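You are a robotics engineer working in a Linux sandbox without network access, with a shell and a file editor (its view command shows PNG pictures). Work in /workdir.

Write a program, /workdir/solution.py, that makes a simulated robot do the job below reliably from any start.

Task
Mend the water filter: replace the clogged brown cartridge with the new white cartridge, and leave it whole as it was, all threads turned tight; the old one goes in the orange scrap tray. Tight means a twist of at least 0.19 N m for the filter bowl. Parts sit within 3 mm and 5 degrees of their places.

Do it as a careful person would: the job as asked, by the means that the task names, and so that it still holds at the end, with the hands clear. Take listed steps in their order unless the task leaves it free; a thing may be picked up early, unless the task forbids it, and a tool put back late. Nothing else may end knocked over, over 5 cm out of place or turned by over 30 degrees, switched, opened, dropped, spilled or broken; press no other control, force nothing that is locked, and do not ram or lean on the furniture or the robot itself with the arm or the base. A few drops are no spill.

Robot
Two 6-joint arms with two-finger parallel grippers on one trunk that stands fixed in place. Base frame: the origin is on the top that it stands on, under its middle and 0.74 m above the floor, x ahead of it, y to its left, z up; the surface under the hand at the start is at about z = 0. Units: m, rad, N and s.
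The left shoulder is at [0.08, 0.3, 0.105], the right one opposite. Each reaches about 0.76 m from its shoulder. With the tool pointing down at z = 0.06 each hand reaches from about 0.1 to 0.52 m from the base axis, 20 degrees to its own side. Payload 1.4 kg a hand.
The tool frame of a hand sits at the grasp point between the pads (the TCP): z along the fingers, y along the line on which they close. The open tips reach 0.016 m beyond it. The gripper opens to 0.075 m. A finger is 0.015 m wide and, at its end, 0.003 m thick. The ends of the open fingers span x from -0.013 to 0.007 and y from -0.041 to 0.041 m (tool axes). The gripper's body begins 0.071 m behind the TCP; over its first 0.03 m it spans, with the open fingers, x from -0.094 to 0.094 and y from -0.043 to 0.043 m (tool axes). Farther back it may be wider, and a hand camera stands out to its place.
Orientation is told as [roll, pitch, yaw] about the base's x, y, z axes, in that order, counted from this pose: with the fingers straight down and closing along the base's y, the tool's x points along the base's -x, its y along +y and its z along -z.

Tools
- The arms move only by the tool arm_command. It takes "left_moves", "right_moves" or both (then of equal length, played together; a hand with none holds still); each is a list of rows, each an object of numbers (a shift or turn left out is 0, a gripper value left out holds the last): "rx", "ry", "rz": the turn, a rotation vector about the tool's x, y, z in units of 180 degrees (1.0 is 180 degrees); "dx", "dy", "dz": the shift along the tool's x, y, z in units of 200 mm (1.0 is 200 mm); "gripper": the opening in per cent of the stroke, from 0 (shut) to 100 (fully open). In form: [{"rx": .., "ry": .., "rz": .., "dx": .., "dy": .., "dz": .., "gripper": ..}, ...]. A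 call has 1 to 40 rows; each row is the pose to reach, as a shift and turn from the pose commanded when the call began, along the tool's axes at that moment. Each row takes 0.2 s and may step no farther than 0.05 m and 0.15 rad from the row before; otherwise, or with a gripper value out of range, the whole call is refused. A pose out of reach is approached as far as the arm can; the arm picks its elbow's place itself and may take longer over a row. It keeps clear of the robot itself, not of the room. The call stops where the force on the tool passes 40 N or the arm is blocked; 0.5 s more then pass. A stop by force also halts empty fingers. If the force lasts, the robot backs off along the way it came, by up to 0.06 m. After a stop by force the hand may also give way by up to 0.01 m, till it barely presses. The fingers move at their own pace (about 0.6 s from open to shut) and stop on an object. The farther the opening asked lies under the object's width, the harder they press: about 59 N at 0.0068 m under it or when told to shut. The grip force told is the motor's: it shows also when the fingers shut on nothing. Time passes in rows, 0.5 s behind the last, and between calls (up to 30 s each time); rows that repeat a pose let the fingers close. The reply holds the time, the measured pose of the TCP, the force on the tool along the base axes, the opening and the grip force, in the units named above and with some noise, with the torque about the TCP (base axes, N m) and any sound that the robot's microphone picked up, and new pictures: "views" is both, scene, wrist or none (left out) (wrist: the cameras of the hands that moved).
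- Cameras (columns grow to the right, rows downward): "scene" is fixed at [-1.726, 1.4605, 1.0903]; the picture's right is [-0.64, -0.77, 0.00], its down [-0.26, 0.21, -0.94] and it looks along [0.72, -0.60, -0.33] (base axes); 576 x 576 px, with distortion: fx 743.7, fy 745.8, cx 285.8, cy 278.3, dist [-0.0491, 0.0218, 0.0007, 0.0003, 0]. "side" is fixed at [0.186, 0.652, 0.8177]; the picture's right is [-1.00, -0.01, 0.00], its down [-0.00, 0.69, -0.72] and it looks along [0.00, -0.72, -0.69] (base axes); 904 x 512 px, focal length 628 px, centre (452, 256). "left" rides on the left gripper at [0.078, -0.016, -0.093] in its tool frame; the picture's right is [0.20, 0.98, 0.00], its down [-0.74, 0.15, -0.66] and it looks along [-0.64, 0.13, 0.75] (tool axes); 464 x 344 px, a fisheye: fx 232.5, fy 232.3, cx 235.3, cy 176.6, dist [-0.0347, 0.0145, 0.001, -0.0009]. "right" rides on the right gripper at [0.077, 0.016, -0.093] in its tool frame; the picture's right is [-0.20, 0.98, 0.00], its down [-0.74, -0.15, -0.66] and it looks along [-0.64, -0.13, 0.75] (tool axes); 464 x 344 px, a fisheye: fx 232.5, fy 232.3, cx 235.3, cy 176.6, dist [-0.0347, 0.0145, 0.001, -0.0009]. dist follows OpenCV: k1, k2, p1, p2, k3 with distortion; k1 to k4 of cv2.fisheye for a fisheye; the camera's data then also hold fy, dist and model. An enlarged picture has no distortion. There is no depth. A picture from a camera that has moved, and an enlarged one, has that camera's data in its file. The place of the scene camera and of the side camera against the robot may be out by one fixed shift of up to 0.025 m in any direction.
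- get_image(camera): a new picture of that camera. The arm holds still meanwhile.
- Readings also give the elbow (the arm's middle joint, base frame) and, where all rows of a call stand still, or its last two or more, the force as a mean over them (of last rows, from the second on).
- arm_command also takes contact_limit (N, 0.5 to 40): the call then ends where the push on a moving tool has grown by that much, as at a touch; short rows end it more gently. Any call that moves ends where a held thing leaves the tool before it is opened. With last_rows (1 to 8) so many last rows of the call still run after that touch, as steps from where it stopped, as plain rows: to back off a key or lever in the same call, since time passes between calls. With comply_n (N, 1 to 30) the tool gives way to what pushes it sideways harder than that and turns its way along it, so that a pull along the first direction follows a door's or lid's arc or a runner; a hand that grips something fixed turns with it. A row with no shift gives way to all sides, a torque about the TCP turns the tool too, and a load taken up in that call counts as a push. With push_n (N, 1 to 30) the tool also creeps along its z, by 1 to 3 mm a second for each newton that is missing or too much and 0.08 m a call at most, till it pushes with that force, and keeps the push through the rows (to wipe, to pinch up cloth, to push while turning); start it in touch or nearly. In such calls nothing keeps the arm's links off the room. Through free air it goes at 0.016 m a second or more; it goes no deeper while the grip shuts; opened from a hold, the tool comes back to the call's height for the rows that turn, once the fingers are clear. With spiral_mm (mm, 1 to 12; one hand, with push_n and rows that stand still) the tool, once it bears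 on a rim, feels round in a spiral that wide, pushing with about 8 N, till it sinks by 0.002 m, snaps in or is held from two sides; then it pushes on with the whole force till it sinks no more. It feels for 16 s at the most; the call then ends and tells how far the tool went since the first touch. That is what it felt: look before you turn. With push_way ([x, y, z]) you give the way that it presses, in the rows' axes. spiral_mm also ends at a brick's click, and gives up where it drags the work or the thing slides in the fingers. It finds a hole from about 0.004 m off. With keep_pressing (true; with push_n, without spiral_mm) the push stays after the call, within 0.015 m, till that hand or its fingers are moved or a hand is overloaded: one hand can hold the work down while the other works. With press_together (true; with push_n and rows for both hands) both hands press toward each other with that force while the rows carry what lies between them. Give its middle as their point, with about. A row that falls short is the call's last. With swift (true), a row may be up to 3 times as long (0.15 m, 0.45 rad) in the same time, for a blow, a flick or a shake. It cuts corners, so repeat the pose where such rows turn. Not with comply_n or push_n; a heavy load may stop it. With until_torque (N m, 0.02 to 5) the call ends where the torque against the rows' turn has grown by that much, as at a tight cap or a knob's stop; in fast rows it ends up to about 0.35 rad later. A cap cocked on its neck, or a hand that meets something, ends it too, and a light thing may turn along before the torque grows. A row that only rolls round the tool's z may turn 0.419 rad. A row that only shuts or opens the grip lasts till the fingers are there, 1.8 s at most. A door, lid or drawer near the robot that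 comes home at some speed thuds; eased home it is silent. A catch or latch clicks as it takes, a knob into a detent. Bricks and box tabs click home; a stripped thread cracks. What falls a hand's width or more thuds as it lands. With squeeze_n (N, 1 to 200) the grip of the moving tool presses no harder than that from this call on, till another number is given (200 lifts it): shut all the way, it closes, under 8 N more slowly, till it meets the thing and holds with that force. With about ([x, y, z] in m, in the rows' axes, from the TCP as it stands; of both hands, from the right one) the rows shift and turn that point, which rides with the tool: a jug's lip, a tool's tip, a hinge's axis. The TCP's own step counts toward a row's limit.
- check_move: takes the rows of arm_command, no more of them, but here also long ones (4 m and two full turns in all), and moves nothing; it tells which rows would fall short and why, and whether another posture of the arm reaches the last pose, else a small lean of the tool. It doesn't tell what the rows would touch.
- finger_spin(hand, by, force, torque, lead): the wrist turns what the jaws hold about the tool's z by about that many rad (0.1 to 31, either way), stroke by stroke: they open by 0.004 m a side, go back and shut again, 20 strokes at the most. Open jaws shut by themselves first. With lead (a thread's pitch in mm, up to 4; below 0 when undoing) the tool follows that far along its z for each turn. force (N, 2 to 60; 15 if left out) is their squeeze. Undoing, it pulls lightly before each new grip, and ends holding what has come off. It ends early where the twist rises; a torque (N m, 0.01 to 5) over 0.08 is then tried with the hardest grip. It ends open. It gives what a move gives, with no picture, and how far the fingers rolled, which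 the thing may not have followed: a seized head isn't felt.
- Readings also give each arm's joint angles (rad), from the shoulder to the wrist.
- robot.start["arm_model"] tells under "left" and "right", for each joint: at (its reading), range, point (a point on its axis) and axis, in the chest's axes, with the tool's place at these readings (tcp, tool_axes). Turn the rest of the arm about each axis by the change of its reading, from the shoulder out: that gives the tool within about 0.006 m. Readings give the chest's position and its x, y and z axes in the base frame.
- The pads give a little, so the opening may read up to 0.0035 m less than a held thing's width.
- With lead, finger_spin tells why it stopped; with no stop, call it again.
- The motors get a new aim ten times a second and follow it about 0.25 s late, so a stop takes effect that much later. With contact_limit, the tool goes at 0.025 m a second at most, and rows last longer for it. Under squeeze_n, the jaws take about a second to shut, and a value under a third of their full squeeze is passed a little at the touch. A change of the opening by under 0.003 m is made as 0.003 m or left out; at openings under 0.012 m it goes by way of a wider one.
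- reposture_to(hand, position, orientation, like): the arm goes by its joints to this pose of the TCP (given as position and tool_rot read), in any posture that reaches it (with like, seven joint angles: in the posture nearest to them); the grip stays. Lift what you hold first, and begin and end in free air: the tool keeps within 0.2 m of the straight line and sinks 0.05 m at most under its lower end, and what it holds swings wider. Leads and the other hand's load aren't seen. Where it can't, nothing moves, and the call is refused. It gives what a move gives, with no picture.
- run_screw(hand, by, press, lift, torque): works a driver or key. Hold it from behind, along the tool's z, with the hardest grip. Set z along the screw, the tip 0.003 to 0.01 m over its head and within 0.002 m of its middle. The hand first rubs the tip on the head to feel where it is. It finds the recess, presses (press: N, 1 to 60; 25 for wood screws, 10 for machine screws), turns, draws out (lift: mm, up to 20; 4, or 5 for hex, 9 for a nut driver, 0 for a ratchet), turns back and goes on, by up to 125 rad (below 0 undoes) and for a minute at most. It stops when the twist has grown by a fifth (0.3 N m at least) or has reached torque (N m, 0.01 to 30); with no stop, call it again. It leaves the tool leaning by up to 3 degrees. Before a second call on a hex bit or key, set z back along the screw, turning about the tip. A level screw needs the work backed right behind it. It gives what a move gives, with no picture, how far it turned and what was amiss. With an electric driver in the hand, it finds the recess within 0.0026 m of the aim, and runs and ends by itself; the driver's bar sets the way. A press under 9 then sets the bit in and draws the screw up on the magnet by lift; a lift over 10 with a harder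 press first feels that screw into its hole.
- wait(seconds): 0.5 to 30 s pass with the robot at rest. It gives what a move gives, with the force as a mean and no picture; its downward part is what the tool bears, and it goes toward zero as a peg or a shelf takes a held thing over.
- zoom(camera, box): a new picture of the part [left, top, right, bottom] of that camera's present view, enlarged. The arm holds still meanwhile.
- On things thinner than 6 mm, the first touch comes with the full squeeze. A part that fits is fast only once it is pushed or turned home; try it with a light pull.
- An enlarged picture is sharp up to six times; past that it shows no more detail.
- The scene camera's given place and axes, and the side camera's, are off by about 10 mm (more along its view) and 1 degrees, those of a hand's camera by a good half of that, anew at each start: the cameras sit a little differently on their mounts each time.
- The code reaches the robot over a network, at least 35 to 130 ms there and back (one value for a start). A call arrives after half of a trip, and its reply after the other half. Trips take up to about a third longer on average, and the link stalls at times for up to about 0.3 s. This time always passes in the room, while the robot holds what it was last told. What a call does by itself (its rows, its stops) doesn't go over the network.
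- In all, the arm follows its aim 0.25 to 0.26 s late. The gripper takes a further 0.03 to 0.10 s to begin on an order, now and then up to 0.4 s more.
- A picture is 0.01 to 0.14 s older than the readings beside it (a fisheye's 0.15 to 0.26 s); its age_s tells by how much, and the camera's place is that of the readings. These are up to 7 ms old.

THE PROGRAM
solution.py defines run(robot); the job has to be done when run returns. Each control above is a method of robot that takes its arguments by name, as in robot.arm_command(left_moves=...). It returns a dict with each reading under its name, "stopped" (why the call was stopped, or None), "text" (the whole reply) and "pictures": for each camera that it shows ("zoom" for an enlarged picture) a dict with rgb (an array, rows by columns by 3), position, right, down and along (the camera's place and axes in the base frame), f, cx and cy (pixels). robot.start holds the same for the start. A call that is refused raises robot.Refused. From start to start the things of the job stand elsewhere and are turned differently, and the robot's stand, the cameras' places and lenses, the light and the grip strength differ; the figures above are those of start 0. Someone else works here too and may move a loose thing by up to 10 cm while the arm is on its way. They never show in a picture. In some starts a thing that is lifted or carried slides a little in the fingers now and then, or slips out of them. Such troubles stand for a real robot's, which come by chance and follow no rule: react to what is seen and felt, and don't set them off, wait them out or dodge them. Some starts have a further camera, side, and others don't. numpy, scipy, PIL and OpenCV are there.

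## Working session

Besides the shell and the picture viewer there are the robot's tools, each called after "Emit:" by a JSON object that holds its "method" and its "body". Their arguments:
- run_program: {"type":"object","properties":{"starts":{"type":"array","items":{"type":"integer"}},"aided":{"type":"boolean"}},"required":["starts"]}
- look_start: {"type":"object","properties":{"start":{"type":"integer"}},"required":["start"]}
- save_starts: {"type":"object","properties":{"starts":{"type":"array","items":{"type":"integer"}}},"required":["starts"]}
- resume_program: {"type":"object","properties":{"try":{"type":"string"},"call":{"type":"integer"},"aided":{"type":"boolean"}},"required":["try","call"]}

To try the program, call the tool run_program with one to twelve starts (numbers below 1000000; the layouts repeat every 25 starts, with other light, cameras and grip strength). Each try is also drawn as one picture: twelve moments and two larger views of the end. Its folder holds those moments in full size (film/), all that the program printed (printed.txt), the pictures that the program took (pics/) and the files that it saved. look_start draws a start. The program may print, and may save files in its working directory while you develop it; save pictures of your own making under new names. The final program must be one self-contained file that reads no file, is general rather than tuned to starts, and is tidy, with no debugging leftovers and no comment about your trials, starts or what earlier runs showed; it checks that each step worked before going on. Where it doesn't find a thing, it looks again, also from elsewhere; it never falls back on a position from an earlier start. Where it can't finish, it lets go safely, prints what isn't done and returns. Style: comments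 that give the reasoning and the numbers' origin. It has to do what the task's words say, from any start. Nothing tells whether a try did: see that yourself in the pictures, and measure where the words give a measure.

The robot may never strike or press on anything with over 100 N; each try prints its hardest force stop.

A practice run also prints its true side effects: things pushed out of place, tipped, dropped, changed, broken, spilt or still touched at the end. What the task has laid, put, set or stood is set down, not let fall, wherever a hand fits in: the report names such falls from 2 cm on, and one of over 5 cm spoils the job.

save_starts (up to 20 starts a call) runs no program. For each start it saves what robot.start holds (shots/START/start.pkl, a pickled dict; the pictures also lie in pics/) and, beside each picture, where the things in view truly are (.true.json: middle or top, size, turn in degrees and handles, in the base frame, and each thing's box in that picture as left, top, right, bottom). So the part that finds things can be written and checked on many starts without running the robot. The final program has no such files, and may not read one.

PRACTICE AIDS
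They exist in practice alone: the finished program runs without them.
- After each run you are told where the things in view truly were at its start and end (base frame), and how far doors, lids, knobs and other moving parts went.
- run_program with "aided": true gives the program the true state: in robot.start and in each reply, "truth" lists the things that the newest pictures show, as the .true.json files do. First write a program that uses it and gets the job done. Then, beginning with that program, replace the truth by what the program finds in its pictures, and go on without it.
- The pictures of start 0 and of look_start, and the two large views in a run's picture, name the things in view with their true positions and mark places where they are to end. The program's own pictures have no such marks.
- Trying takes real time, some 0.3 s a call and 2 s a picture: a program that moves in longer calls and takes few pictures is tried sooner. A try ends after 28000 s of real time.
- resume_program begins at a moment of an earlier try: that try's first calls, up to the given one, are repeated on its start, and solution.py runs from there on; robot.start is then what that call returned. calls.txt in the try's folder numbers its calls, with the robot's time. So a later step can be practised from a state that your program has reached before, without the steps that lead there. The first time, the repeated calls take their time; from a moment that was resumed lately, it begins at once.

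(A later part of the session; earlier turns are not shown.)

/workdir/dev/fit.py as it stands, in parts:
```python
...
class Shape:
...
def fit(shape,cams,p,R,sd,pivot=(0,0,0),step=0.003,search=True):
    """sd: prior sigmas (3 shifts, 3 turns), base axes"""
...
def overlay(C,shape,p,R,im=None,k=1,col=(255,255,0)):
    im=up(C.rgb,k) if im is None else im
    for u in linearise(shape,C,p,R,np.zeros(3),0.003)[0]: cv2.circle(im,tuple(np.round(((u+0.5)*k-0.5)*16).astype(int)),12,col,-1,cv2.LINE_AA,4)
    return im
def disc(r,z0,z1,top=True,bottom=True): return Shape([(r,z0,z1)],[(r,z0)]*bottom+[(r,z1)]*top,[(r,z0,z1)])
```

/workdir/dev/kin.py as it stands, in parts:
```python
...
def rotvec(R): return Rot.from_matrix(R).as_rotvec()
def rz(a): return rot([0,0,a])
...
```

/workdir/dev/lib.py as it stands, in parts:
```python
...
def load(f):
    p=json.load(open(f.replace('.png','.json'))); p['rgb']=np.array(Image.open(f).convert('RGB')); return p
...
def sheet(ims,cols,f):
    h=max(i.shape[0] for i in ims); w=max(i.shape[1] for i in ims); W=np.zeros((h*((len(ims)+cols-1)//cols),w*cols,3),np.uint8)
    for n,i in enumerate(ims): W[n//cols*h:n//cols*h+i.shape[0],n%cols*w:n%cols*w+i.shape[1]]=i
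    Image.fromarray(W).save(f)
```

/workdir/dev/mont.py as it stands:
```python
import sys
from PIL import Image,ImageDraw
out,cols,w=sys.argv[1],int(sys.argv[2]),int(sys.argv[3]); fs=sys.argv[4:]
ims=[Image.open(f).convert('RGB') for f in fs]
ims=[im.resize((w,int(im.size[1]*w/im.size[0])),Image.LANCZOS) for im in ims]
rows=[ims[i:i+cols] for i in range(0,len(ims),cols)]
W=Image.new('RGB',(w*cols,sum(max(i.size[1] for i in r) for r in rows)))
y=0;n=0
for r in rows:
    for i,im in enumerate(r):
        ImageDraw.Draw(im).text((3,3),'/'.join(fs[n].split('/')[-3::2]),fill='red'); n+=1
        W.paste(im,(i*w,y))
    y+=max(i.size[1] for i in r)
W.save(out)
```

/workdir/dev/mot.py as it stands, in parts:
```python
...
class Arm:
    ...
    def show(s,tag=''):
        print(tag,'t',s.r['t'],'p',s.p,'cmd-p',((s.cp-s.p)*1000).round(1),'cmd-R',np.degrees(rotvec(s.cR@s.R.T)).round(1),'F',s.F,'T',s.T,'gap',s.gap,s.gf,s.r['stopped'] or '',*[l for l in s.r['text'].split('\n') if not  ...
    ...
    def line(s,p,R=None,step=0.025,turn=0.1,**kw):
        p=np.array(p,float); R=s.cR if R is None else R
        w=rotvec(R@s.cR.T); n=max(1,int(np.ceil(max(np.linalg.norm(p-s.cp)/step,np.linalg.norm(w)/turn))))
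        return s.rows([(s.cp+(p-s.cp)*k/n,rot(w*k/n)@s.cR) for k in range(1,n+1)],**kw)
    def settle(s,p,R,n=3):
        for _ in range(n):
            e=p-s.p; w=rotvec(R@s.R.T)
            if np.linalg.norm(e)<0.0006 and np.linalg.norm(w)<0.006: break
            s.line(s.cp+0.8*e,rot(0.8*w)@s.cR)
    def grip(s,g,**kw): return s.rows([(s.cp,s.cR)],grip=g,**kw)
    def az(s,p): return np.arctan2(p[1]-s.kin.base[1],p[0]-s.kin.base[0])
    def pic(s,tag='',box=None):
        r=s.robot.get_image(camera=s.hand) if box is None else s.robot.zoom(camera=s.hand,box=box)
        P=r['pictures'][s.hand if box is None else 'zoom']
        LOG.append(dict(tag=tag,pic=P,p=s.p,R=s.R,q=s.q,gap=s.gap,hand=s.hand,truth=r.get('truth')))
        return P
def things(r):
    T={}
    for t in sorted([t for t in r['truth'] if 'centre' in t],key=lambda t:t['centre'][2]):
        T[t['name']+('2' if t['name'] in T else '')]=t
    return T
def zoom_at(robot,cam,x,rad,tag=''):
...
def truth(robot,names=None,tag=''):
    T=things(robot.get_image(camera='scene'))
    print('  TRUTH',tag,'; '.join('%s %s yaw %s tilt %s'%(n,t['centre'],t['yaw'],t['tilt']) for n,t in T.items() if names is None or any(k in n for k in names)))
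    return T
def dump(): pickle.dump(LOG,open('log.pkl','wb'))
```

View /workdir/pics/m.png

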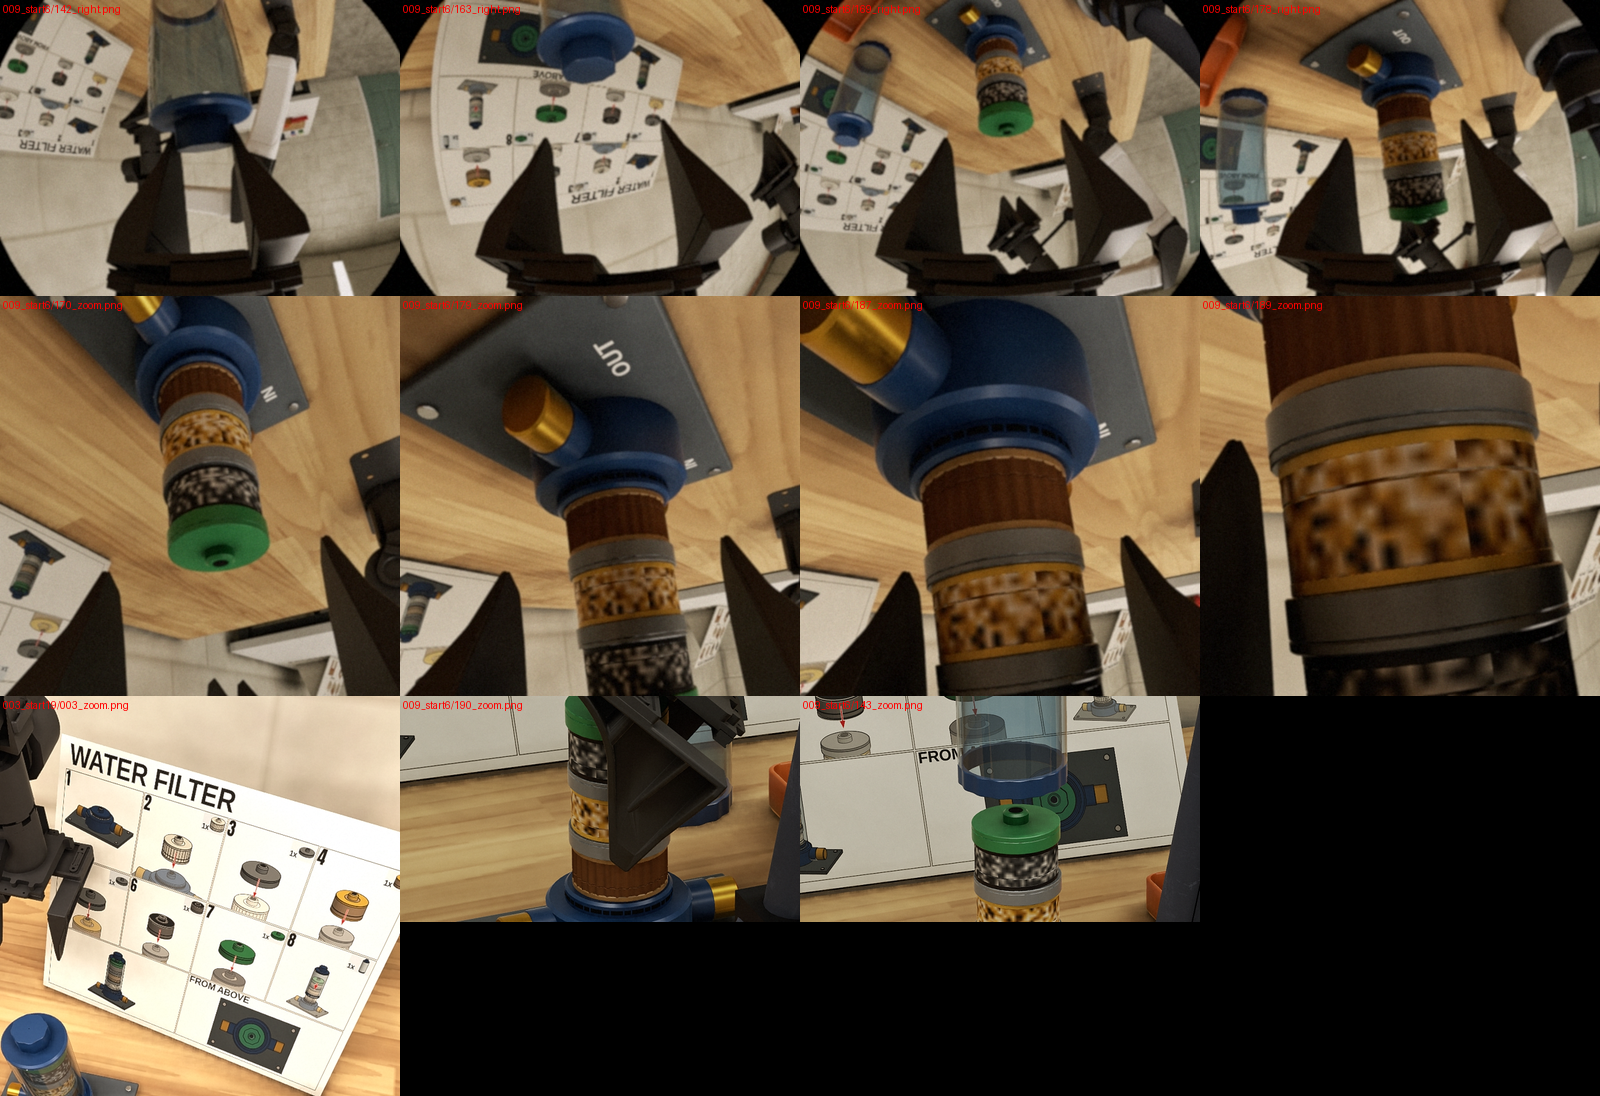

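```bash
cd /workdir; cat dev/e2.py; cat > dev/t6.py <<'E'
for f in ('lib','fit'): exec(open(f'/workdir/dev/{f}.py').read())
L=pickle.load(open('runs/005_start6/log.pkl','rb'))
def box(a,b,z): 
    P=[(a,b,z),(-a,b,z),(-a,-b,z),(a,-b,z)]; return Shape(lines=[(P[i],P[(i+1)%4]) for i in range(4)])
BASE=disc(.040,.006,.032)+Shape(rings=[(.038,.034)])
BOWL=Shape([(.034,.0345,.0465),(.034,.157,.160),(.018,.162,.18),(.026,.04,.147)],[(.034,.0465),(.034,.157),(.032,.162)],[(.034,.0465,.157)])
ST=disc(.0275,.067,.077)+disc(.0275,.102,.112)+disc(.0275,.137,.147)
S=BASE+BOWL+ST+box(.0525,.084,.006)
ims=[]
for i,l in enumerate(L):
    C=Cam(l['pic'])
    r=fit(S,[C],[0.165,0.03,0],np.eye(3),[.008]*3+[.04,.04,.04],pivot=(0,0,0.1))
    if r is None: print(i,None); continue
    print(i,l['hand'],l['tag'],l['p'],l['q'].round(2),'dp',((r['p']+r['R']@[0,0,.1]-[.165,.03,.1])*1000).round(1),'dR',np.degrees(rotvec(r['R'])).round(1),round(r['q'],2))
    ims.append(overlay(C,S,r['p'],r['R']))
sheet([cv2.resize(i,None,fx=.7,fy=.7) for i in ims],6,'pics/m.png')
E
python dev/t6.py
```

```text
Z=np.array([0,0,1.])
def turn(A,c,ang,pitch=0.0,n=None,**kw):
    n=n or int(np.ceil(abs(ang)/0.09)); p0,R0=A.cp.copy(),A.cR.copy()
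    return A.rows([(c+rz(ang*k/n)@(p0-c)+Z*pitch*ang*k/n/2/np.pi,rz(ang*k/n)@R0) for k in range(1,n+1)],**kw)
def run(robot):
    T=things(robot.start); c=np.array(T['filter bowl']['centre']); c[2]=0
    A=Arm(robot,'right'); B=Arm(robot,'left'); az=A.az(c)
    A.line([0.3,A.p[1],0.16],lean_R(0,0.3)); A.line([0.3,A.p[1],0.25],lean_R(0,0.6))
    B.line([0.3,0.3,0.2],lean_R(0,0.6)); B.line([0.33,0.2,0.2],lean_R(-1.9,0.8)); B.show('B')
    a0=np.radians(45)
    R=lean_R(a0,np.radians(40)); u=rz(a0)@[1,0,0]
    A.line(c+0.23*Z-0.03*u,R); A.settle(c+0.23*Z-0.03*u,R); A.pic('above'); 
    p=c+0.178*Z-0.004*u
    A.line(p,R); A.settle(p,R); A.show('at'); A.pic('at'); A.pic('at',[120,40,360,240]); B.pic('B'); B.pic('B',[150,80,330,260])
    zoom_at(robot,'scene',p,0.08); zoom_at(robot,'side',p,0.08)
    A.grip(0,squeeze_n=30); A.show('shut'); A.pic('shut',[120,40,360,240]); B.pic('B',[150,80,330,260])
    zoom_at(robot,'scene',p,0.08); zoom_at(robot,'side',p,0.08)
    A.line(A.p,A.R); A.show('relax')
    truth(robot,['bowl'])
    for s in range(3):
        p0,R0=A.cp.copy(),A.cR.copy()
        for k in range(9 if s==0 else 3):
            turn(A,c,np.radians(10 if s==0 else 30)); A.show('turn'); truth(robot,['bowl'])
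        A.grip(100); A.line(A.cp+0.004*Z); turn(A,c,np.radians(-90)); A.line(A.cp-0.003*Z); A.show('back'); A.grip(0); A.show('shut')
    A.grip(100)
    dump()
0 right full [ 0.1461 -0.0262  0.2402] [ 1.27 -0.17  1.55  1.24  1.57 -0.01] dp [5.4 0.1 1.3] dR [-1.2  0.7  3.1] 0.5
1 right full [ 0.1465 -0.0268  0.2004] [ 1.26 -0.06  1.58  1.28  1.57  0.  ] dp [4.4 1.5 3.8] dR [-0.8  0.9 -1.7] 0.52
2 right full [ 0.1431 -0.0377  0.1695] [1.26 0.04 1.59 1.34 1.57 0.  ] dp [2.9 1.1 4.7] dR [-0.9  1.3 -1.2] 0.51
3 right full [ 0.1407 -0.0447  0.1195] [ 1.26 -0.18  2.01  0.96  1.57 -0.  ] dp [2.9 1.7 5.4] dR [-1.1  0.8 -1.5] 0.46
4 right full [ 0.1417 -0.044   0.121 ] [ 1.26 -0.58  2.41  0.51  1.57 -0.  ] dp [ 4.7 -1.8  4. ] dR [-0.5  0.   0.2] 0.55
5 right full [ 0.1454 -0.0351  0.1226] [ 1.26 -0.76  2.64  0.19  1.57 -0.  ] dp [ 5.5 -0.3  3.6] dR [-0.5 -0.1  0.1] 0.5
6 right full [ 0.1463 -0.0299  0.1987] [ 1.26 -0.46  2.03  0.8   1.57  0.  ] dp [6.4 0.5 2.5] dR [-0.7  0.3  1.7] 0.53
7 right full [ 0.1767 -0.0195  0.2095] [ 0.94 -0.22  1.79  1.04  0.96 -0.77] dp [5.7 0.5 3.2] dR [ 0.3 -0.6 -0.6] 0.51
8 right full [ 0.1251 -0.      0.2101] [ 1.59 -0.21  1.78  1.03  2.18  0.77] dp [ 5.6 -0.8  3.7] dR [-0.8  1.2  2.2] 0.58
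9 right full [0.1547 0.0018 0.2495] [ 1.26 -0.3   1.73  0.92  1.56 -0.01] dp [ 7.8 -0.6  0.7] dR [-0.8  0.2 -0. ] 0.49
10 right full [ 0.1553 -0.002   0.2971] [ 1.26 -0.12  1.32  1.26  1.57  0.  ] dp [ 9.8  1.1 -2.1] dR [ 0.1 -0.  -0. ] 0.46
11 left full [0.1433 0.0862 0.2399] [ 1.2  -0.37  1.69  1.3   1.57 -0.  ] dp [2.2 7.6 0.5] dR [ 0.3 -1.4 -3. ] 0.54
12 left full [0.1429 0.0869 0.1996] [ 1.2  -0.26  1.75  1.31  1.57  0.  ] dp [-0.3  7.7  2.3] dR [ 0.7 -1.2  1.4] 0.57
13 left full [0.1393 0.096  0.1699] [ 1.2  -0.17  1.79  1.36  1.57 -0.  ] dp [-1.8  7.4  5.3] dR [ 0.6 -0.9  1.1] 0.58
14 left full [0.1371 0.1011 0.1203] [ 1.2  -0.4   2.16  1.02  1.57  0.  ] dp [-4.2  8.5  5. ] dR [ 0.7 -1.1  0.8] 0.54
15 left full [0.1358 0.1048 0.1202] [ 1.2  -0.82  2.48  0.73  1.57  0.  ] dp [-4.1  9.1  0.8] dR [ 0.5 -1.9 -1.4] 0.61
16 left full [0.1358 0.1046 0.1201] [ 1.2  -0.82  2.48  0.73  1.57  0.  ] dp [-3.9  8.9  0.6] dR [ 0.6 -1.7  1.5] 0.61
17 left full [0.143  0.087  0.2162] [ 1.2  -0.66  2.05  0.96  1.58  0.  ] dp [ 3.   7.7 -2.4] dR [ 0.5 -2.1  0.2] 0.64
18 left full [0.1252 0.055  0.2217] [ 1.61 -0.38  1.85  1.18  2.22  0.86] dp [-6.8  5.6 -2.1] dR [ 0.3 -0.9 -1.6] 0.68
19 left full [0.1801 0.0755 0.2208] [ 0.78 -0.37  1.85  1.18  0.92 -0.87] dp [11.8  5.8 -5.7] dR [-0.6 -2.8  0.5] 0.55
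20 left full [0.1539 0.0616 0.2614] [ 1.2  -0.48  1.78  1.06  1.58  0.02] dp [ 3.6  7.7 -4.5] dR [-0.6 -1.5  0. ] 0.48
21 left full [0.1541 0.0566 0.305 ] [ 1.2  -0.3   1.42  1.31  1.57  0.  ] dp [ 4.9  5.2 -2.8] dR [ 0.1 -0.1 -0. ] 0.64
```

View /workdir/pics/m.png

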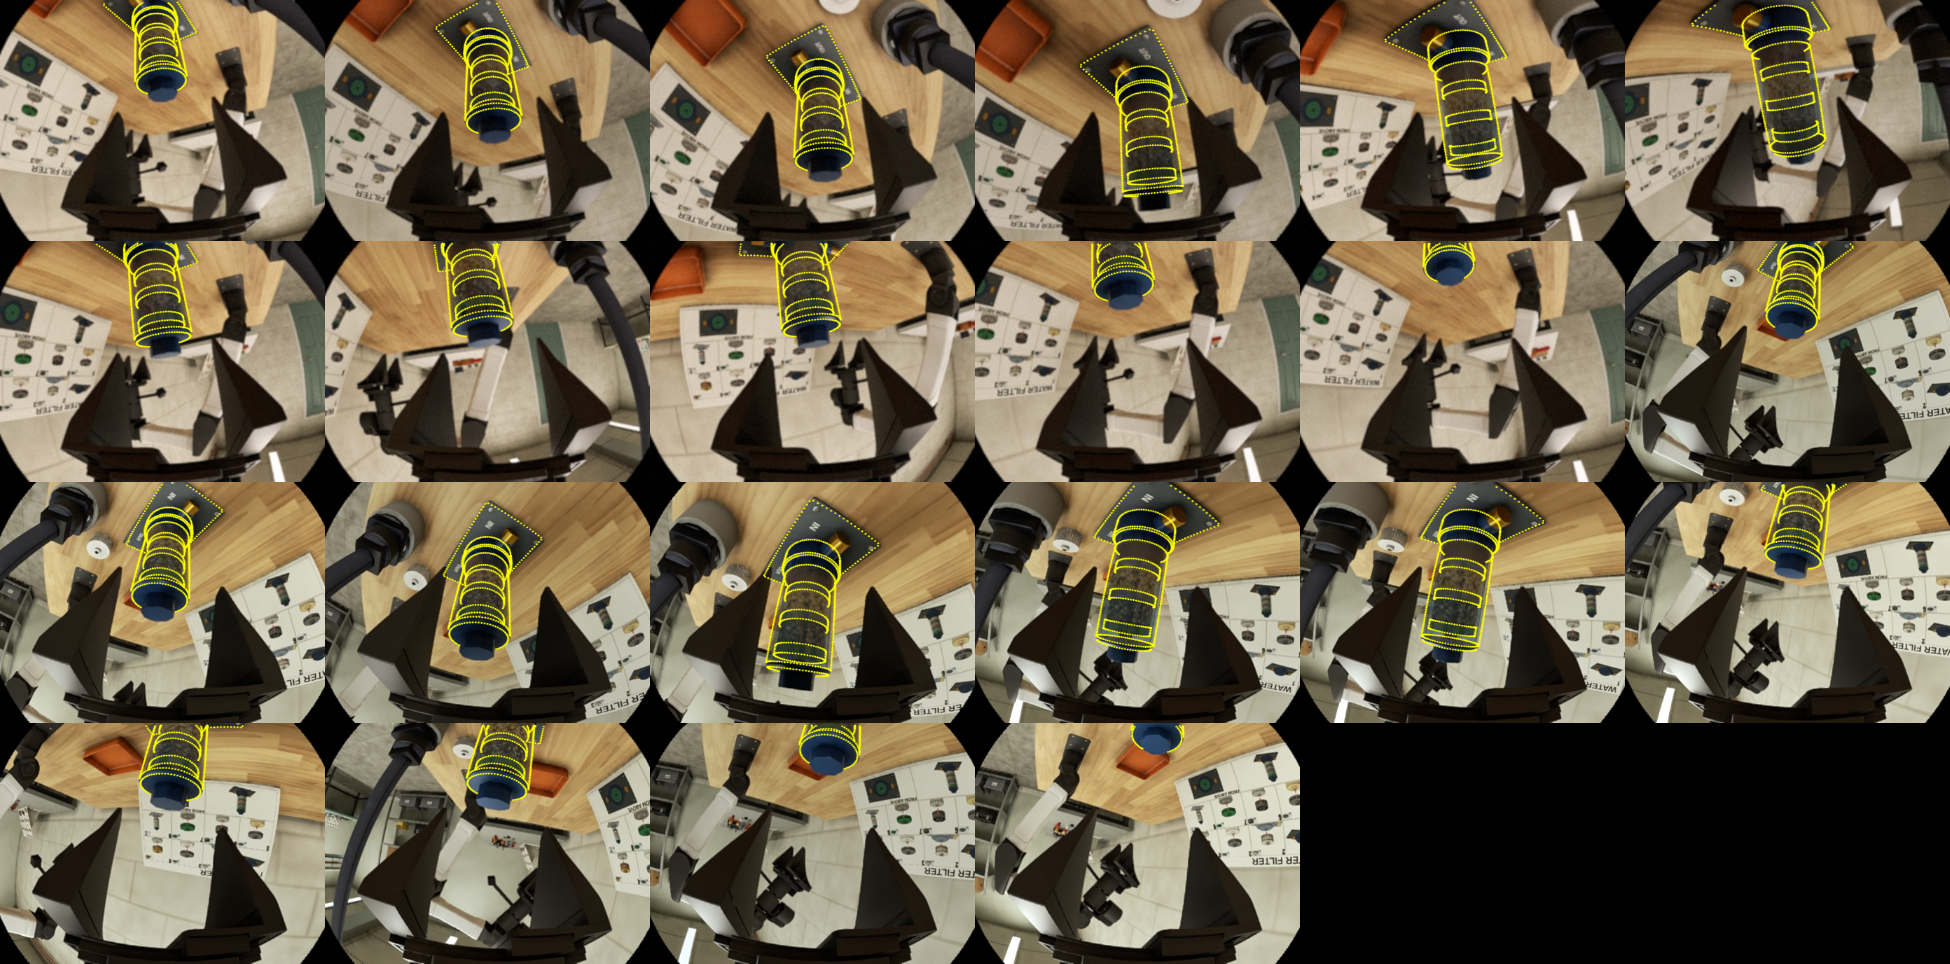

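```bash
cd /workdir; tail -3 runs/009_start6/calls.txt | cut -c1-200; cat > dev/b.sh <<'E'
#!/bin/sh
cd /workdir/dev; cat kin.py cam.py fit.py mot.py "$@" > ../solution.py
E
chmod +x dev/b.sh
cat > dev/e5.py <<'E'
def run(robot):
    S=pickle.load(open('/workdir/shots/6/start.pkl','rb'))
    robot.start['pictures']=S['pictures']; robot.start['arm_model']=S['arm_model']
    r=robot.wait(seconds=0.5); robot.start.update({k:v for k,v in r.items() if k!='pictures'})
    c=np.array([0.165,0.03,0])
    A=Arm(robot,'right'); A.cp+=np.array([-0.9,0.3,0.3])/1000
    N=['mesh','resin','carbon','top','clog']
    A.grip(0,squeeze_n=25); A.show('shut'); truth(robot,N); A.pic('shut',[130,30,330,230]); zoom_at(robot,'side',c+0.08*Z,0.05)
    for k in range(4):
        A.line(A.cp+0.005*Z); A.show('up'); truth(robot,N)
    A.pic('up',[130,30,330,230]); zoom_at(robot,'side',c+0.1*Z,0.06); zoom_at(robot,'scene',c+0.1*Z,0.06)
    p0,R0=A.cp.copy(),A.cR.copy()
    t=np.array([0.29,0.05,p0[2]]); R=rz(A.az(t)-A.az(c))@R0
    A.line(t,R,step=0.015); A.show('there'); truth(robot,N)
    t[2]=0.035; A.line(t,R,step=0.015); A.settle(t,R); A.show('low'); truth(robot,N); A.pic('low',[130,30,330,230])
    for k in range(10):
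        A.line(A.cp-0.002*Z); A.show()
        if A.F[2]>5: break
    truth(robot,N); zoom_at(robot,'side',t,0.06); zoom_at(robot,'scene',t,0.06)
    A.grip(100); A.show('open'); truth(robot,N)
    u=rz(A.az(t))@[1,0,0]
    A.line(A.cp+0.005*Z); A.line(A.cp-0.05*u+0.05*Z); truth(robot,N); A.pic('set')
    dump()
E
dev/b.sh e5.py
```

```text
163 200.1 s zoom
164 200.2 s zoom
165 200.4 s get_image
```

Emit:
{"method": "resume_program", "body": {"try": "009_start6", "call": 192, "aided": true}}

```text
refused: call: 1 to 165 in that try
```

Emit:
{"method": "resume_program", "body": {"try": "009_start6", "call": 165, "aided": true}}

```text
start 6: the program ran to its end; ended at 219 s after 34 calls; force stops 0; side effects: none; picture: runs/010_start6/film.png
truly, at the start (base frame, m): white cartridge middle [0.07, -0.084, 0.016], turned 20.0 degrees; mesh screen middle [0.165, 0.03, 0.076], turned -90.0 degrees; resin cartridge middle [0.165, 0.03, 0.093], turned -90.0 degrees; mesh screen middle [0.165, 0.03, 0.111], turned -90.0 degrees; carbon cartridge middle [0.165, 0.03, 0.128], turned -90.0 degrees; top strainer middle [0.165, 0.03, 0.146], turned -90.0 degrees; filter bowl middle [0.165, 0.03, 0.107], turned -90.0 degrees; clogged brown cartridge middle [0.165, 0.03, 0.058], turned -90.0 degrees; orange scrap tray top [0.249, -0.182, 0.004], turned 90.0 degrees; orange scrap tray middle [0.249, -0.182, 0.014], turned 90.0 degrees; filter leaflet middle [0.503, -0.001, 0.133], turned -94.0 degrees
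truly, at the end (base frame, m): white cartridge middle [0.07, -0.084, 0.016], turned 20.0 degrees; mesh screen middle [0.297, 0.064, 0.034], turned -107.0 degrees; resin cartridge middle [0.298, 0.064, 0.051], turned -107.0 degrees; mesh screen middle [0.298, 0.064, 0.069], turned -107.0 degrees; carbon cartridge middle [0.298, 0.064, 0.086], turned -109.0 degrees; top strainer middle [0.298, 0.065, 0.104], turned -109.0 degrees; filter bowl middle [0.327, -0.069, 0.073], turned -100.0 degrees; clogged brown cartridge middle [0.297, 0.064, 0.016], turned -107.0 degrees; orange scrap tray top [0.249, -0.182, 0.004], turned 90.0 degrees; orange scrap tray middle [0.249, -0.182, 0.014], turned 90.0 degrees; filter leaflet middle [0.503, -0.001, 0.133], turned -94.0 degrees
0.028, 0.108] yaw -91.0 tilt 1; mesh screen2 [0.162, 0.028, 0.126] yaw -91.0 tilt 1; carbon cartridge [0.162, 0.029, 0.143] yaw -91.0 tilt 1; top strainer [0.162, 0.03, 0.161] yaw -91.0 tilt 1
there t 210.3 p [0.2866 0.0451 0.1054] cmd-p [3.4 4.9 3.1] cmd-R [ 1.2 -0.6 -0.5] F [-2.5 -2.9 -3.3] T [-0.07  0.06  0.02] gap 0.054 25.6 
  TRUTH  clogged brown cartridge [0.285, 0.05, 0.076] yaw -106.0 tilt 1; mesh screen [0.285, 0.051, 0.093] yaw -106.0 tilt 1; resin cartridge [0.285, 0.051, 0.111] yaw -106.0 tilt 1; mesh screen2 [0.286, 0.051, 0.128] yaw -106.0 tilt 1; carbon cartridge [0.286, 0.052, 0.146] yaw -106.0 tilt 1; top strainer [0.286, 0.052, 0.164] yaw -106.0 tilt 1
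low t 214.5 p [0.2953 0.0582 0.0411] cmd-p [-17.9 -24.1 -24.4] cmd-R [-6.5  5.3 -0.8] F [-1.7 -3.6 12.8] T [ 0.12 -0.22  0.06] gap 0.054 25.5 
  TRUTH  clogged brown cartridge [0.297, 0.064, 0.016] yaw -107.0 tilt 0; mesh screen [0.297, 0.064, 0.034] yaw -107.0 tilt 0; resin cartridge [0.297, 0.063, 0.051] yaw -107.0 tilt 0; mesh screen2 [0.297, 0.063, 0.069] yaw -107.0 tilt 0; carbon cartridge [0.296, 0.063, 0.086] yaw -107.0 tilt 0; top strainer [0.296, 0.063, 0.104] yaw -107.0 tilt 0
 t 215.5 p [0.2949 0.0584 0.0406] cmd-p [-17.5 -24.3 -25.9] cmd-R [-6.4  5.3 -0.7] F [-3.1 -5.3 18.1] T [ 0.02 -0.16  0.09] gap 0.054 25.5 
  TRUTH  clogged brown cartridge [0.297, 0.064, 0.016] yaw -107.0 tilt 0; mesh screen [0.297, 0.064, 0.034] yaw -107.0 tilt 0; resin cartridge [0.297, 0.063, 0.051] yaw -107.0 tilt 0; mesh screen2 [0.297, 0.063, 0.069] yaw -107.0 tilt 0; carbon cartridge [0.296, 0.063, 0.086] yaw -107.0 tilt 0; top strainer [0.296, 0.063, 0.104] yaw -107.0 tilt 0
open t 216.9 p [0.2893 0.0501 0.0294] cmd-p [-11.9 -16.  -14.7] cmd-R [-4.3  3.2 -0.2] F [1.6 1.  9.2] T [-0.03  0.07 -0.01] gap 0.0748 0.0 
  TRUTH  clogged brown cartridge [0.297, 0.064, 0.016] yaw -107.0 tilt 0; mesh screen [0.297, 0.064, 0.034] yaw -107.0 tilt 0; resin cartridge [0.297, 0.063, 0.051] yaw -107.0 tilt 1; mesh screen2 [0.296, 0.063, 0.069] yaw -107.0 tilt 1; carbon cartridge [0.296, 0.063, 0.086] yaw -108.0 tilt 2; top strainer [0.295, 0.063, 0.104] yaw -108.0 tilt 2
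  TRUTH  clogged brown cartridge [0.297, 0.064, 0.016] yaw -107.0 tilt 0; mesh screen [0.297, 0.064, 0.034] yaw -107.0 tilt 0; resin cartridge [0.298, 0.064, 0.051] yaw -107.0 tilt 0; mesh screen2 [0.298, 0.064, 0.069] yaw -107.0 tilt 0; carbon cartridge [0.298, 0.064, 0.086] yaw -109.0 tilt 0; top strainer [0.298, 0.065, 0.104] yaw -109.0 tilt 0
```

```bash
cd /workdir; cut -c1-330 runs/010_start6/printed.txt | head -24; ls runs/010_start6/pics/*zoom.png; python dev/mont.py pics/m.png 3 600 runs/010_start6/pics/*zoom.png
```

```text
shut t 203.3 p [0.1658 0.0254 0.0892] cmd-p [-2.5  0.4 -0.7] cmd-R [0.  0.5 0.1] F [ 0.8 -0.3 -0.1] T [ 0.01 -0.03 -0.02] gap 0.054 26.0 
  TRUTH  clogged brown cartridge [0.164, 0.03, 0.058] yaw -91.0 tilt 0; mesh screen [0.164, 0.03, 0.076] yaw -91.0 tilt 0; resin cartridge [0.164, 0.03, 0.093] yaw -91.0 tilt 0; mesh screen2 [0.164, 0.03, 0.111] yaw -91.0 tilt 0; carbon cartridge [0.164, 0.03, 0.128] yaw -91.0 tilt 0; top strainer [0.164, 0.031, 0.146] yaw -91.0
up t 204.4 p [0.1662 0.0253 0.0917] cmd-p [-2.9  0.5  1.8] cmd-R [0.2 0.5 0.1] F [ 0.8  0.4 -4.3] T [ 0.08 -0.01 -0.06] gap 0.054 25.7 
  TRUTH  clogged brown cartridge [0.164, 0.03, 0.06] yaw -91.0 tilt 0; mesh screen [0.164, 0.03, 0.078] yaw -91.0 tilt 0; resin cartridge [0.164, 0.03, 0.095] yaw -91.0 tilt 0; mesh screen2 [0.164, 0.03, 0.113] yaw -91.0 tilt 0; carbon cartridge [0.164, 0.031, 0.13] yaw -91.0 tilt 0; top strainer [0.164, 0.031, 0.148] yaw -91.0 
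up t 205.6 p [0.1659 0.0252 0.0947] cmd-p [-2.6  0.6  3.8] cmd-R [ 0.4  0.3 -0.1] F [-0.2 -0.4 -3. ] T [ 0.04 -0.04  0.  ] gap 0.054 25.3 
  TRUTH  clogged brown cartridge [0.163, 0.029, 0.063] yaw -91.0 tilt 1; mesh screen [0.163, 0.03, 0.081] yaw -91.0 tilt 1; resin cartridge [0.163, 0.029, 0.098] yaw -91.0 tilt 1; mesh screen2 [0.163, 0.03, 0.116] yaw -91.0 tilt 1; carbon cartridge [0.163, 0.031, 0.133] yaw -91.0 tilt 1; top strainer [0.163, 0.031, 0.151] yaw -9
up t 206.5 p [0.1653 0.0241 0.0997] cmd-p [-2.   1.7  3.8] cmd-R [ 0.6  0.1 -0.1] F [-0.4 -0.1 -4. ] T [ 0.01 -0.04  0.  ] gap 0.054 26.3 
  TRUTH  clogged brown cartridge [0.162, 0.028, 0.068] yaw -91.0 tilt 1; mesh screen [0.162, 0.029, 0.086] yaw -91.0 tilt 1; resin cartridge [0.163, 0.029, 0.103] yaw -91.0 tilt 1; mesh screen2 [0.163, 0.029, 0.121] yaw -91.0 tilt 1; carbon cartridge [0.163, 0.03, 0.138] yaw -91.0 tilt 1; top strainer [0.163, 0.03, 0.156] yaw -9
up t 207.4 p [0.1644 0.0241 0.1049] cmd-p [-1.1  1.7  3.6] cmd-R [ 0.6  0.1 -0.3] F [ 0.5  0.5 -4.3] T [ 0.04 -0.03 -0.03] gap 0.054 25.6 
  TRUTH  clogged brown cartridge [0.162, 0.028, 0.073] yaw -91.0 tilt 1; mesh screen [0.162, 0.028, 0.091] yaw -91.0 tilt 1; resin cartridge [0.162, 0.028, 0.108] yaw -91.0 tilt 1; mesh screen2 [0.162, 0.028, 0.126] yaw -91.0 tilt 1; carbon cartridge [0.162, 0.029, 0.143] yaw -91.0 tilt 1; top strainer [0.162, 0.03, 0.161] yaw -
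there t 210.3 p [0.2866 0.0451 0.1054] cmd-p [3.4 4.9 3.1] cmd-R [ 1.2 -0.6 -0.5] F [-2.5 -2.9 -3.3] T [-0.07  0.06  0.02] gap 0.054 25.6 
  TRUTH  clogged brown cartridge [0.285, 0.05, 0.076] yaw -106.0 tilt 1; mesh screen [0.285, 0.051, 0.093] yaw -106.0 tilt 1; resin cartridge [0.285, 0.051, 0.111] yaw -106.0 tilt 1; mesh screen2 [0.286, 0.051, 0.128] yaw -106.0 tilt 1; carbon cartridge [0.286, 0.052, 0.146] yaw -106.0 tilt 1; top strainer [0.286, 0.052, 0.164] 
low t 214.5 p [0.2953 0.0582 0.0411] cmd-p [-17.9 -24.1 -24.4] cmd-R [-6.5  5.3 -0.8] F [-1.7 -3.6 12.8] T [ 0.12 -0.22  0.06] gap 0.054 25.5 
  TRUTH  clogged brown cartridge [0.297, 0.064, 0.016] yaw -107.0 tilt 0; mesh screen [0.297, 0.064, 0.034] yaw -107.0 tilt 0; resin cartridge [0.297, 0.063, 0.051] yaw -107.0 tilt 0; mesh screen2 [0.297, 0.063, 0.069] yaw -107.0 tilt 0; carbon cartridge [0.296, 0.063, 0.086] yaw -107.0 tilt 0; top strainer [0.296, 0.063, 0.104]
 t 215.5 p [0.2949 0.0584 0.0406] cmd-p [-17.5 -24.3 -25.9] cmd-R [-6.4  5.3 -0.7] F [-3.1 -5.3 18.1] T [ 0.02 -0.16  0.09] gap 0.054 25.5 
  TRUTH  clogged brown cartridge [0.297, 0.064, 0.016] yaw -107.0 tilt 0; mesh screen [0.297, 0.064, 0.034] yaw -107.0 tilt 0; resin cartridge [0.297, 0.063, 0.051] yaw -107.0 tilt 0; mesh screen2 [0.297, 0.063, 0.069] yaw -107.0 tilt 0; carbon cartridge [0.296, 0.063, 0.086] yaw -107.0 tilt 0; top strainer [0.296, 0.063, 0.104]
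open t 216.9 p [0.2893 0.0501 0.0294] cmd-p [-11.9 -16.  -14.7] cmd-R [-4.3  3.2 -0.2] F [1.6 1.  9.2] T [-0.03  0.07 -0.01] gap 0.0748 0.0 
  TRUTH  clogged brown cartridge [0.297, 0.064, 0.016] yaw -107.0 tilt 0; mesh screen [0.297, 0.064, 0.034] yaw -107.0 tilt 0; resin cartridge [0.297, 0.063, 0.051] yaw -107.0 tilt 1; mesh screen2 [0.296, 0.063, 0.069] yaw -107.0 tilt 1; carbon cartridge [0.296, 0.063, 0.086] yaw -108.0 tilt 2; top strainer [0.295, 0.063, 0.104]
  TRUTH  clogged brown cartridge [0.297, 0.064, 0.016] yaw -107.0 tilt 0; mesh screen [0.297, 0.064, 0.034] yaw -107.0 tilt 0; resin cartridge [0.298, 0.064, 0.051] yaw -107.0 tilt 0; mesh screen2 [0.298, 0.064, 0.069] yaw -107.0 tilt 0; carbon cartridge [0.298, 0.064, 0.086] yaw -109.0 tilt 0; top strainer [0.298, 0.065, 0.104]
runs/010_start6/pics/201_zoom.png
runs/010_start6/pics/202_zoom.png
runs/010_start6/pics/211_zoom.png
runs/010_start6/pics/212_zoom.png
runs/010_start6/pics/213_zoom.png
runs/010_start6/pics/221_zoom.png
runs/010_start6/pics/224_zoom.png
runs/010_start6/pics/225_zoom.png
```

View /workdir/pics/m.png

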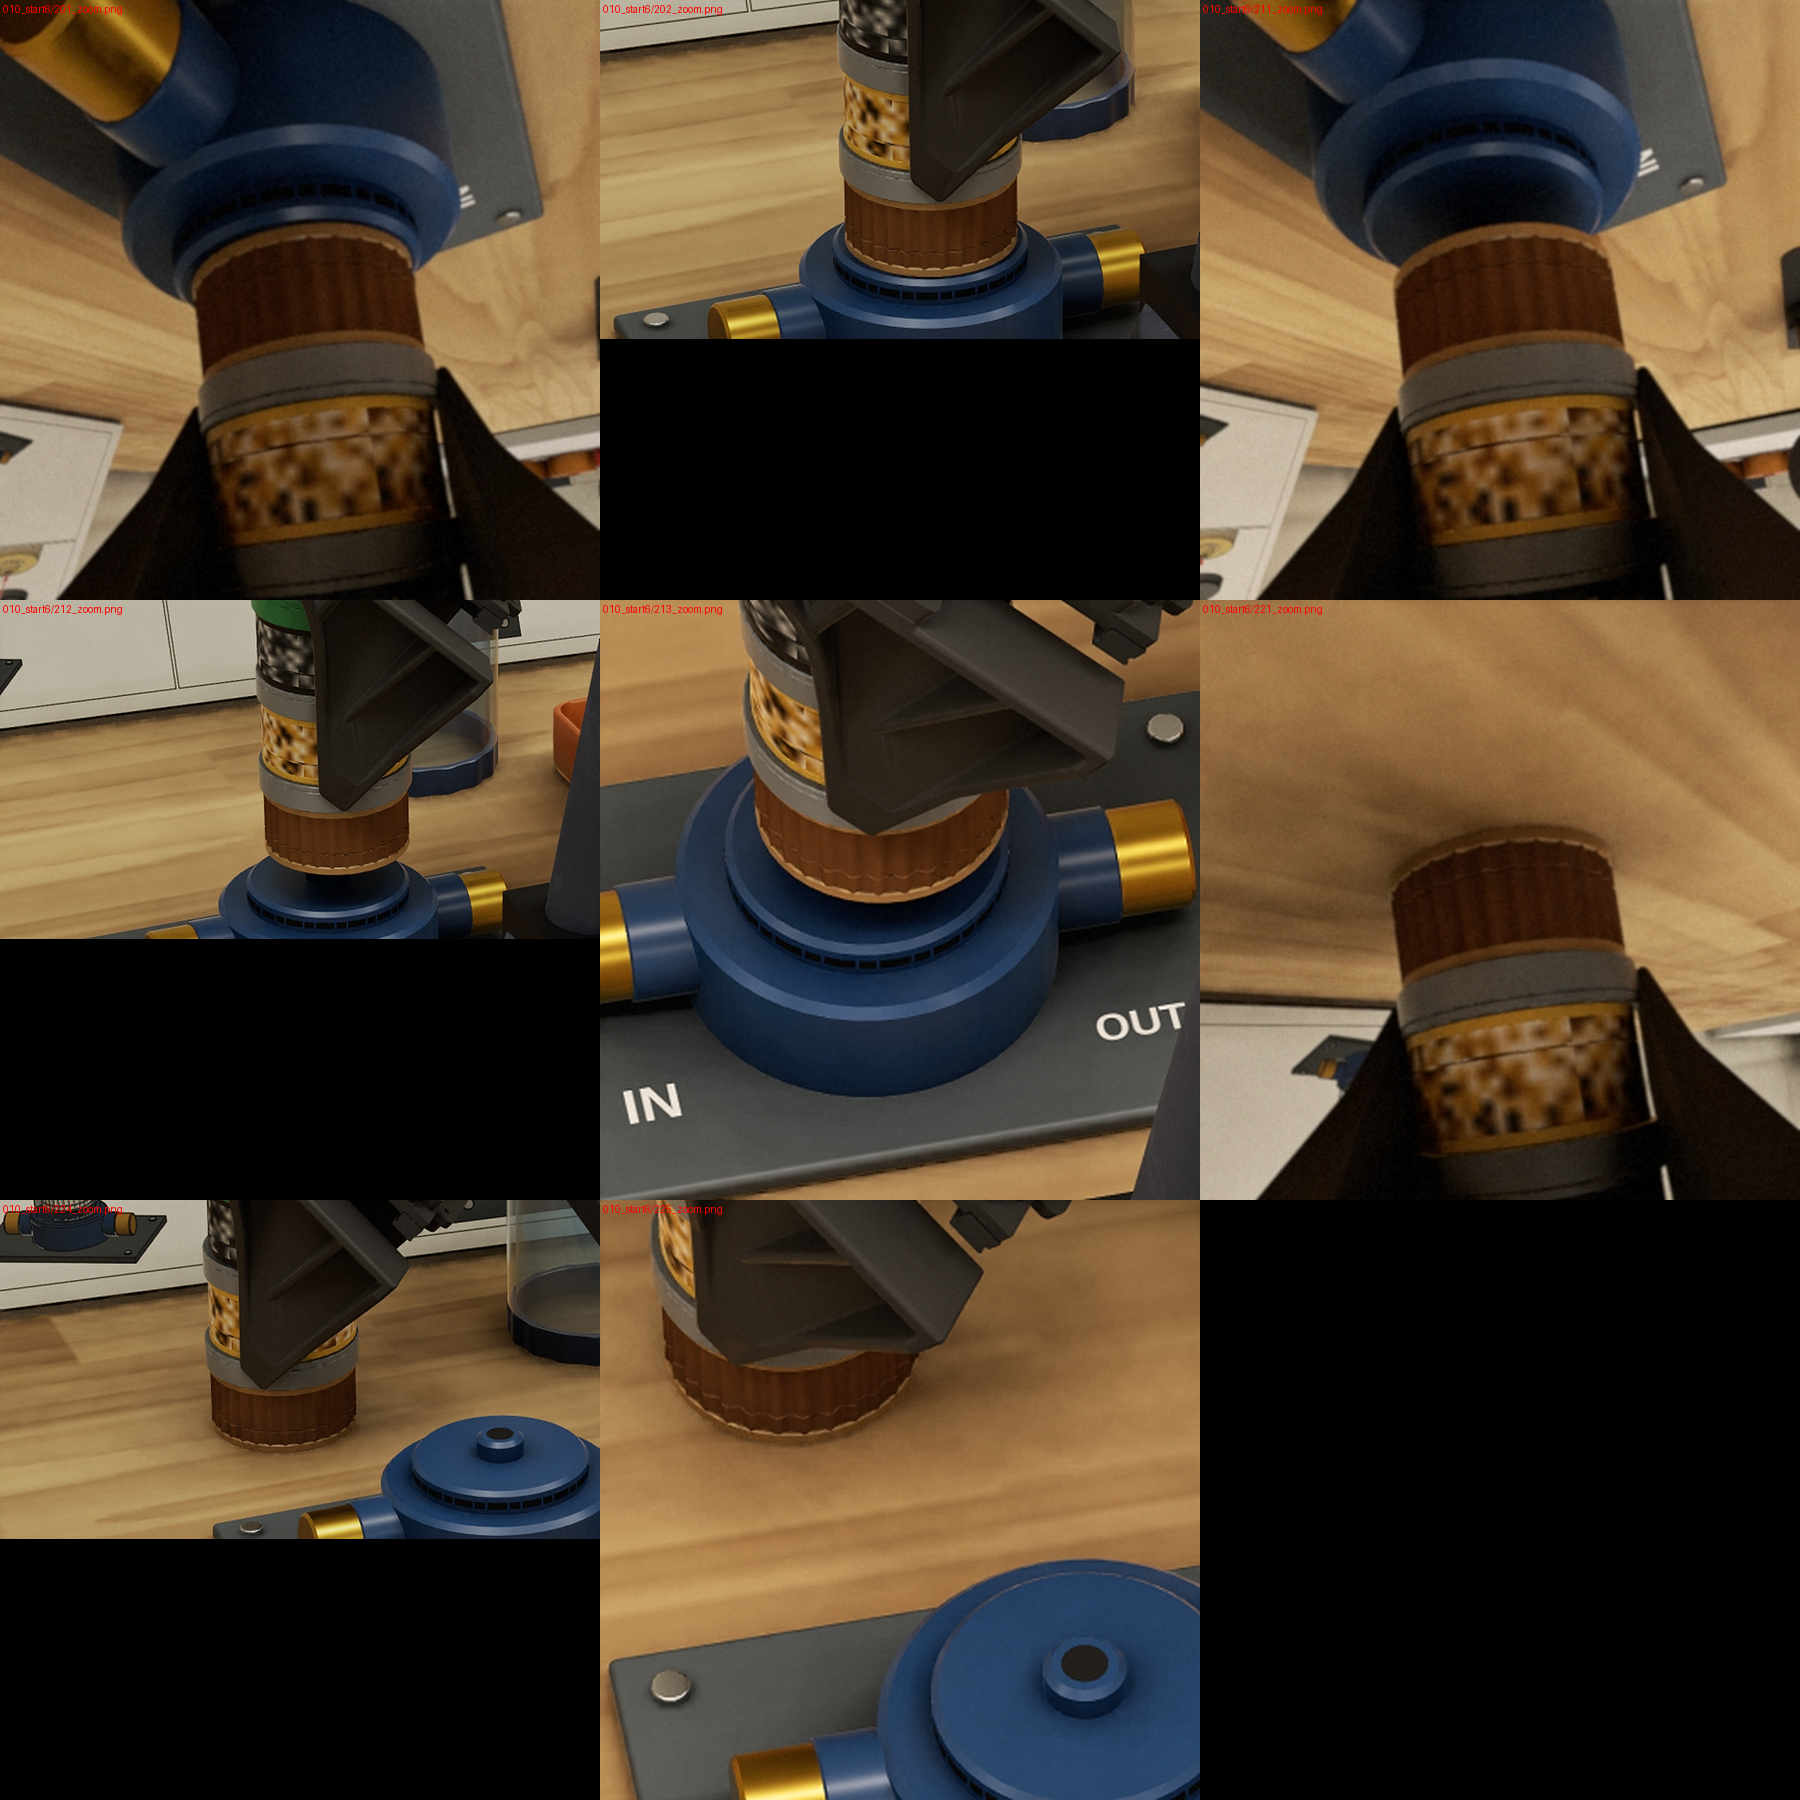

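```bash
cd /workdir; cat > dev/e6.py <<'E'
def resume(robot,s=6):
    S=pickle.load(open(f'/workdir/shots/{s}/start.pkl','rb'))
    robot.start['pictures']=S['pictures']; robot.start['arm_model']=S['arm_model']
    r=robot.wait(seconds=0.5); robot.start.update({k:v for k,v in r.items() if k!='pictures'})
def zs(robot):
    T=things(robot.get_image(camera='scene'))
    print('   Z',[(n[:6],t['centre'],t['tilt']) for n,t in T.items() if any(k in n for k in ('clog','mesh','top'))])
def run(robot):
    resume(robot)
    c=np.array([0.165,0.03,0])
    A=Arm(robot,'right'); A.cp+=np.array([-0.9,0.3,0.3])/1000
    p0,R0=A.p.copy(),A.R.copy()
    for dz in (0.007,0.0045,0.002):
        p=p0+dz*Z; A.line(p+0.003*Z,R0); A.settle(p,R0,5)
        A.grip(0,squeeze_n=25); A.show('shut'); A.pic('shut',[150,60,310,220])
        cp=A.cp.copy()
        A.line(A.cp+0.007*Z); A.show('up'); zs(robot); A.pic('up',[150,60,310,220])
        A.line(cp-0.001*Z); A.grip(100); A.show('open'); zs(robot)
    dump()
E
dev/b.sh e6.py
```

```text
(no output)
```

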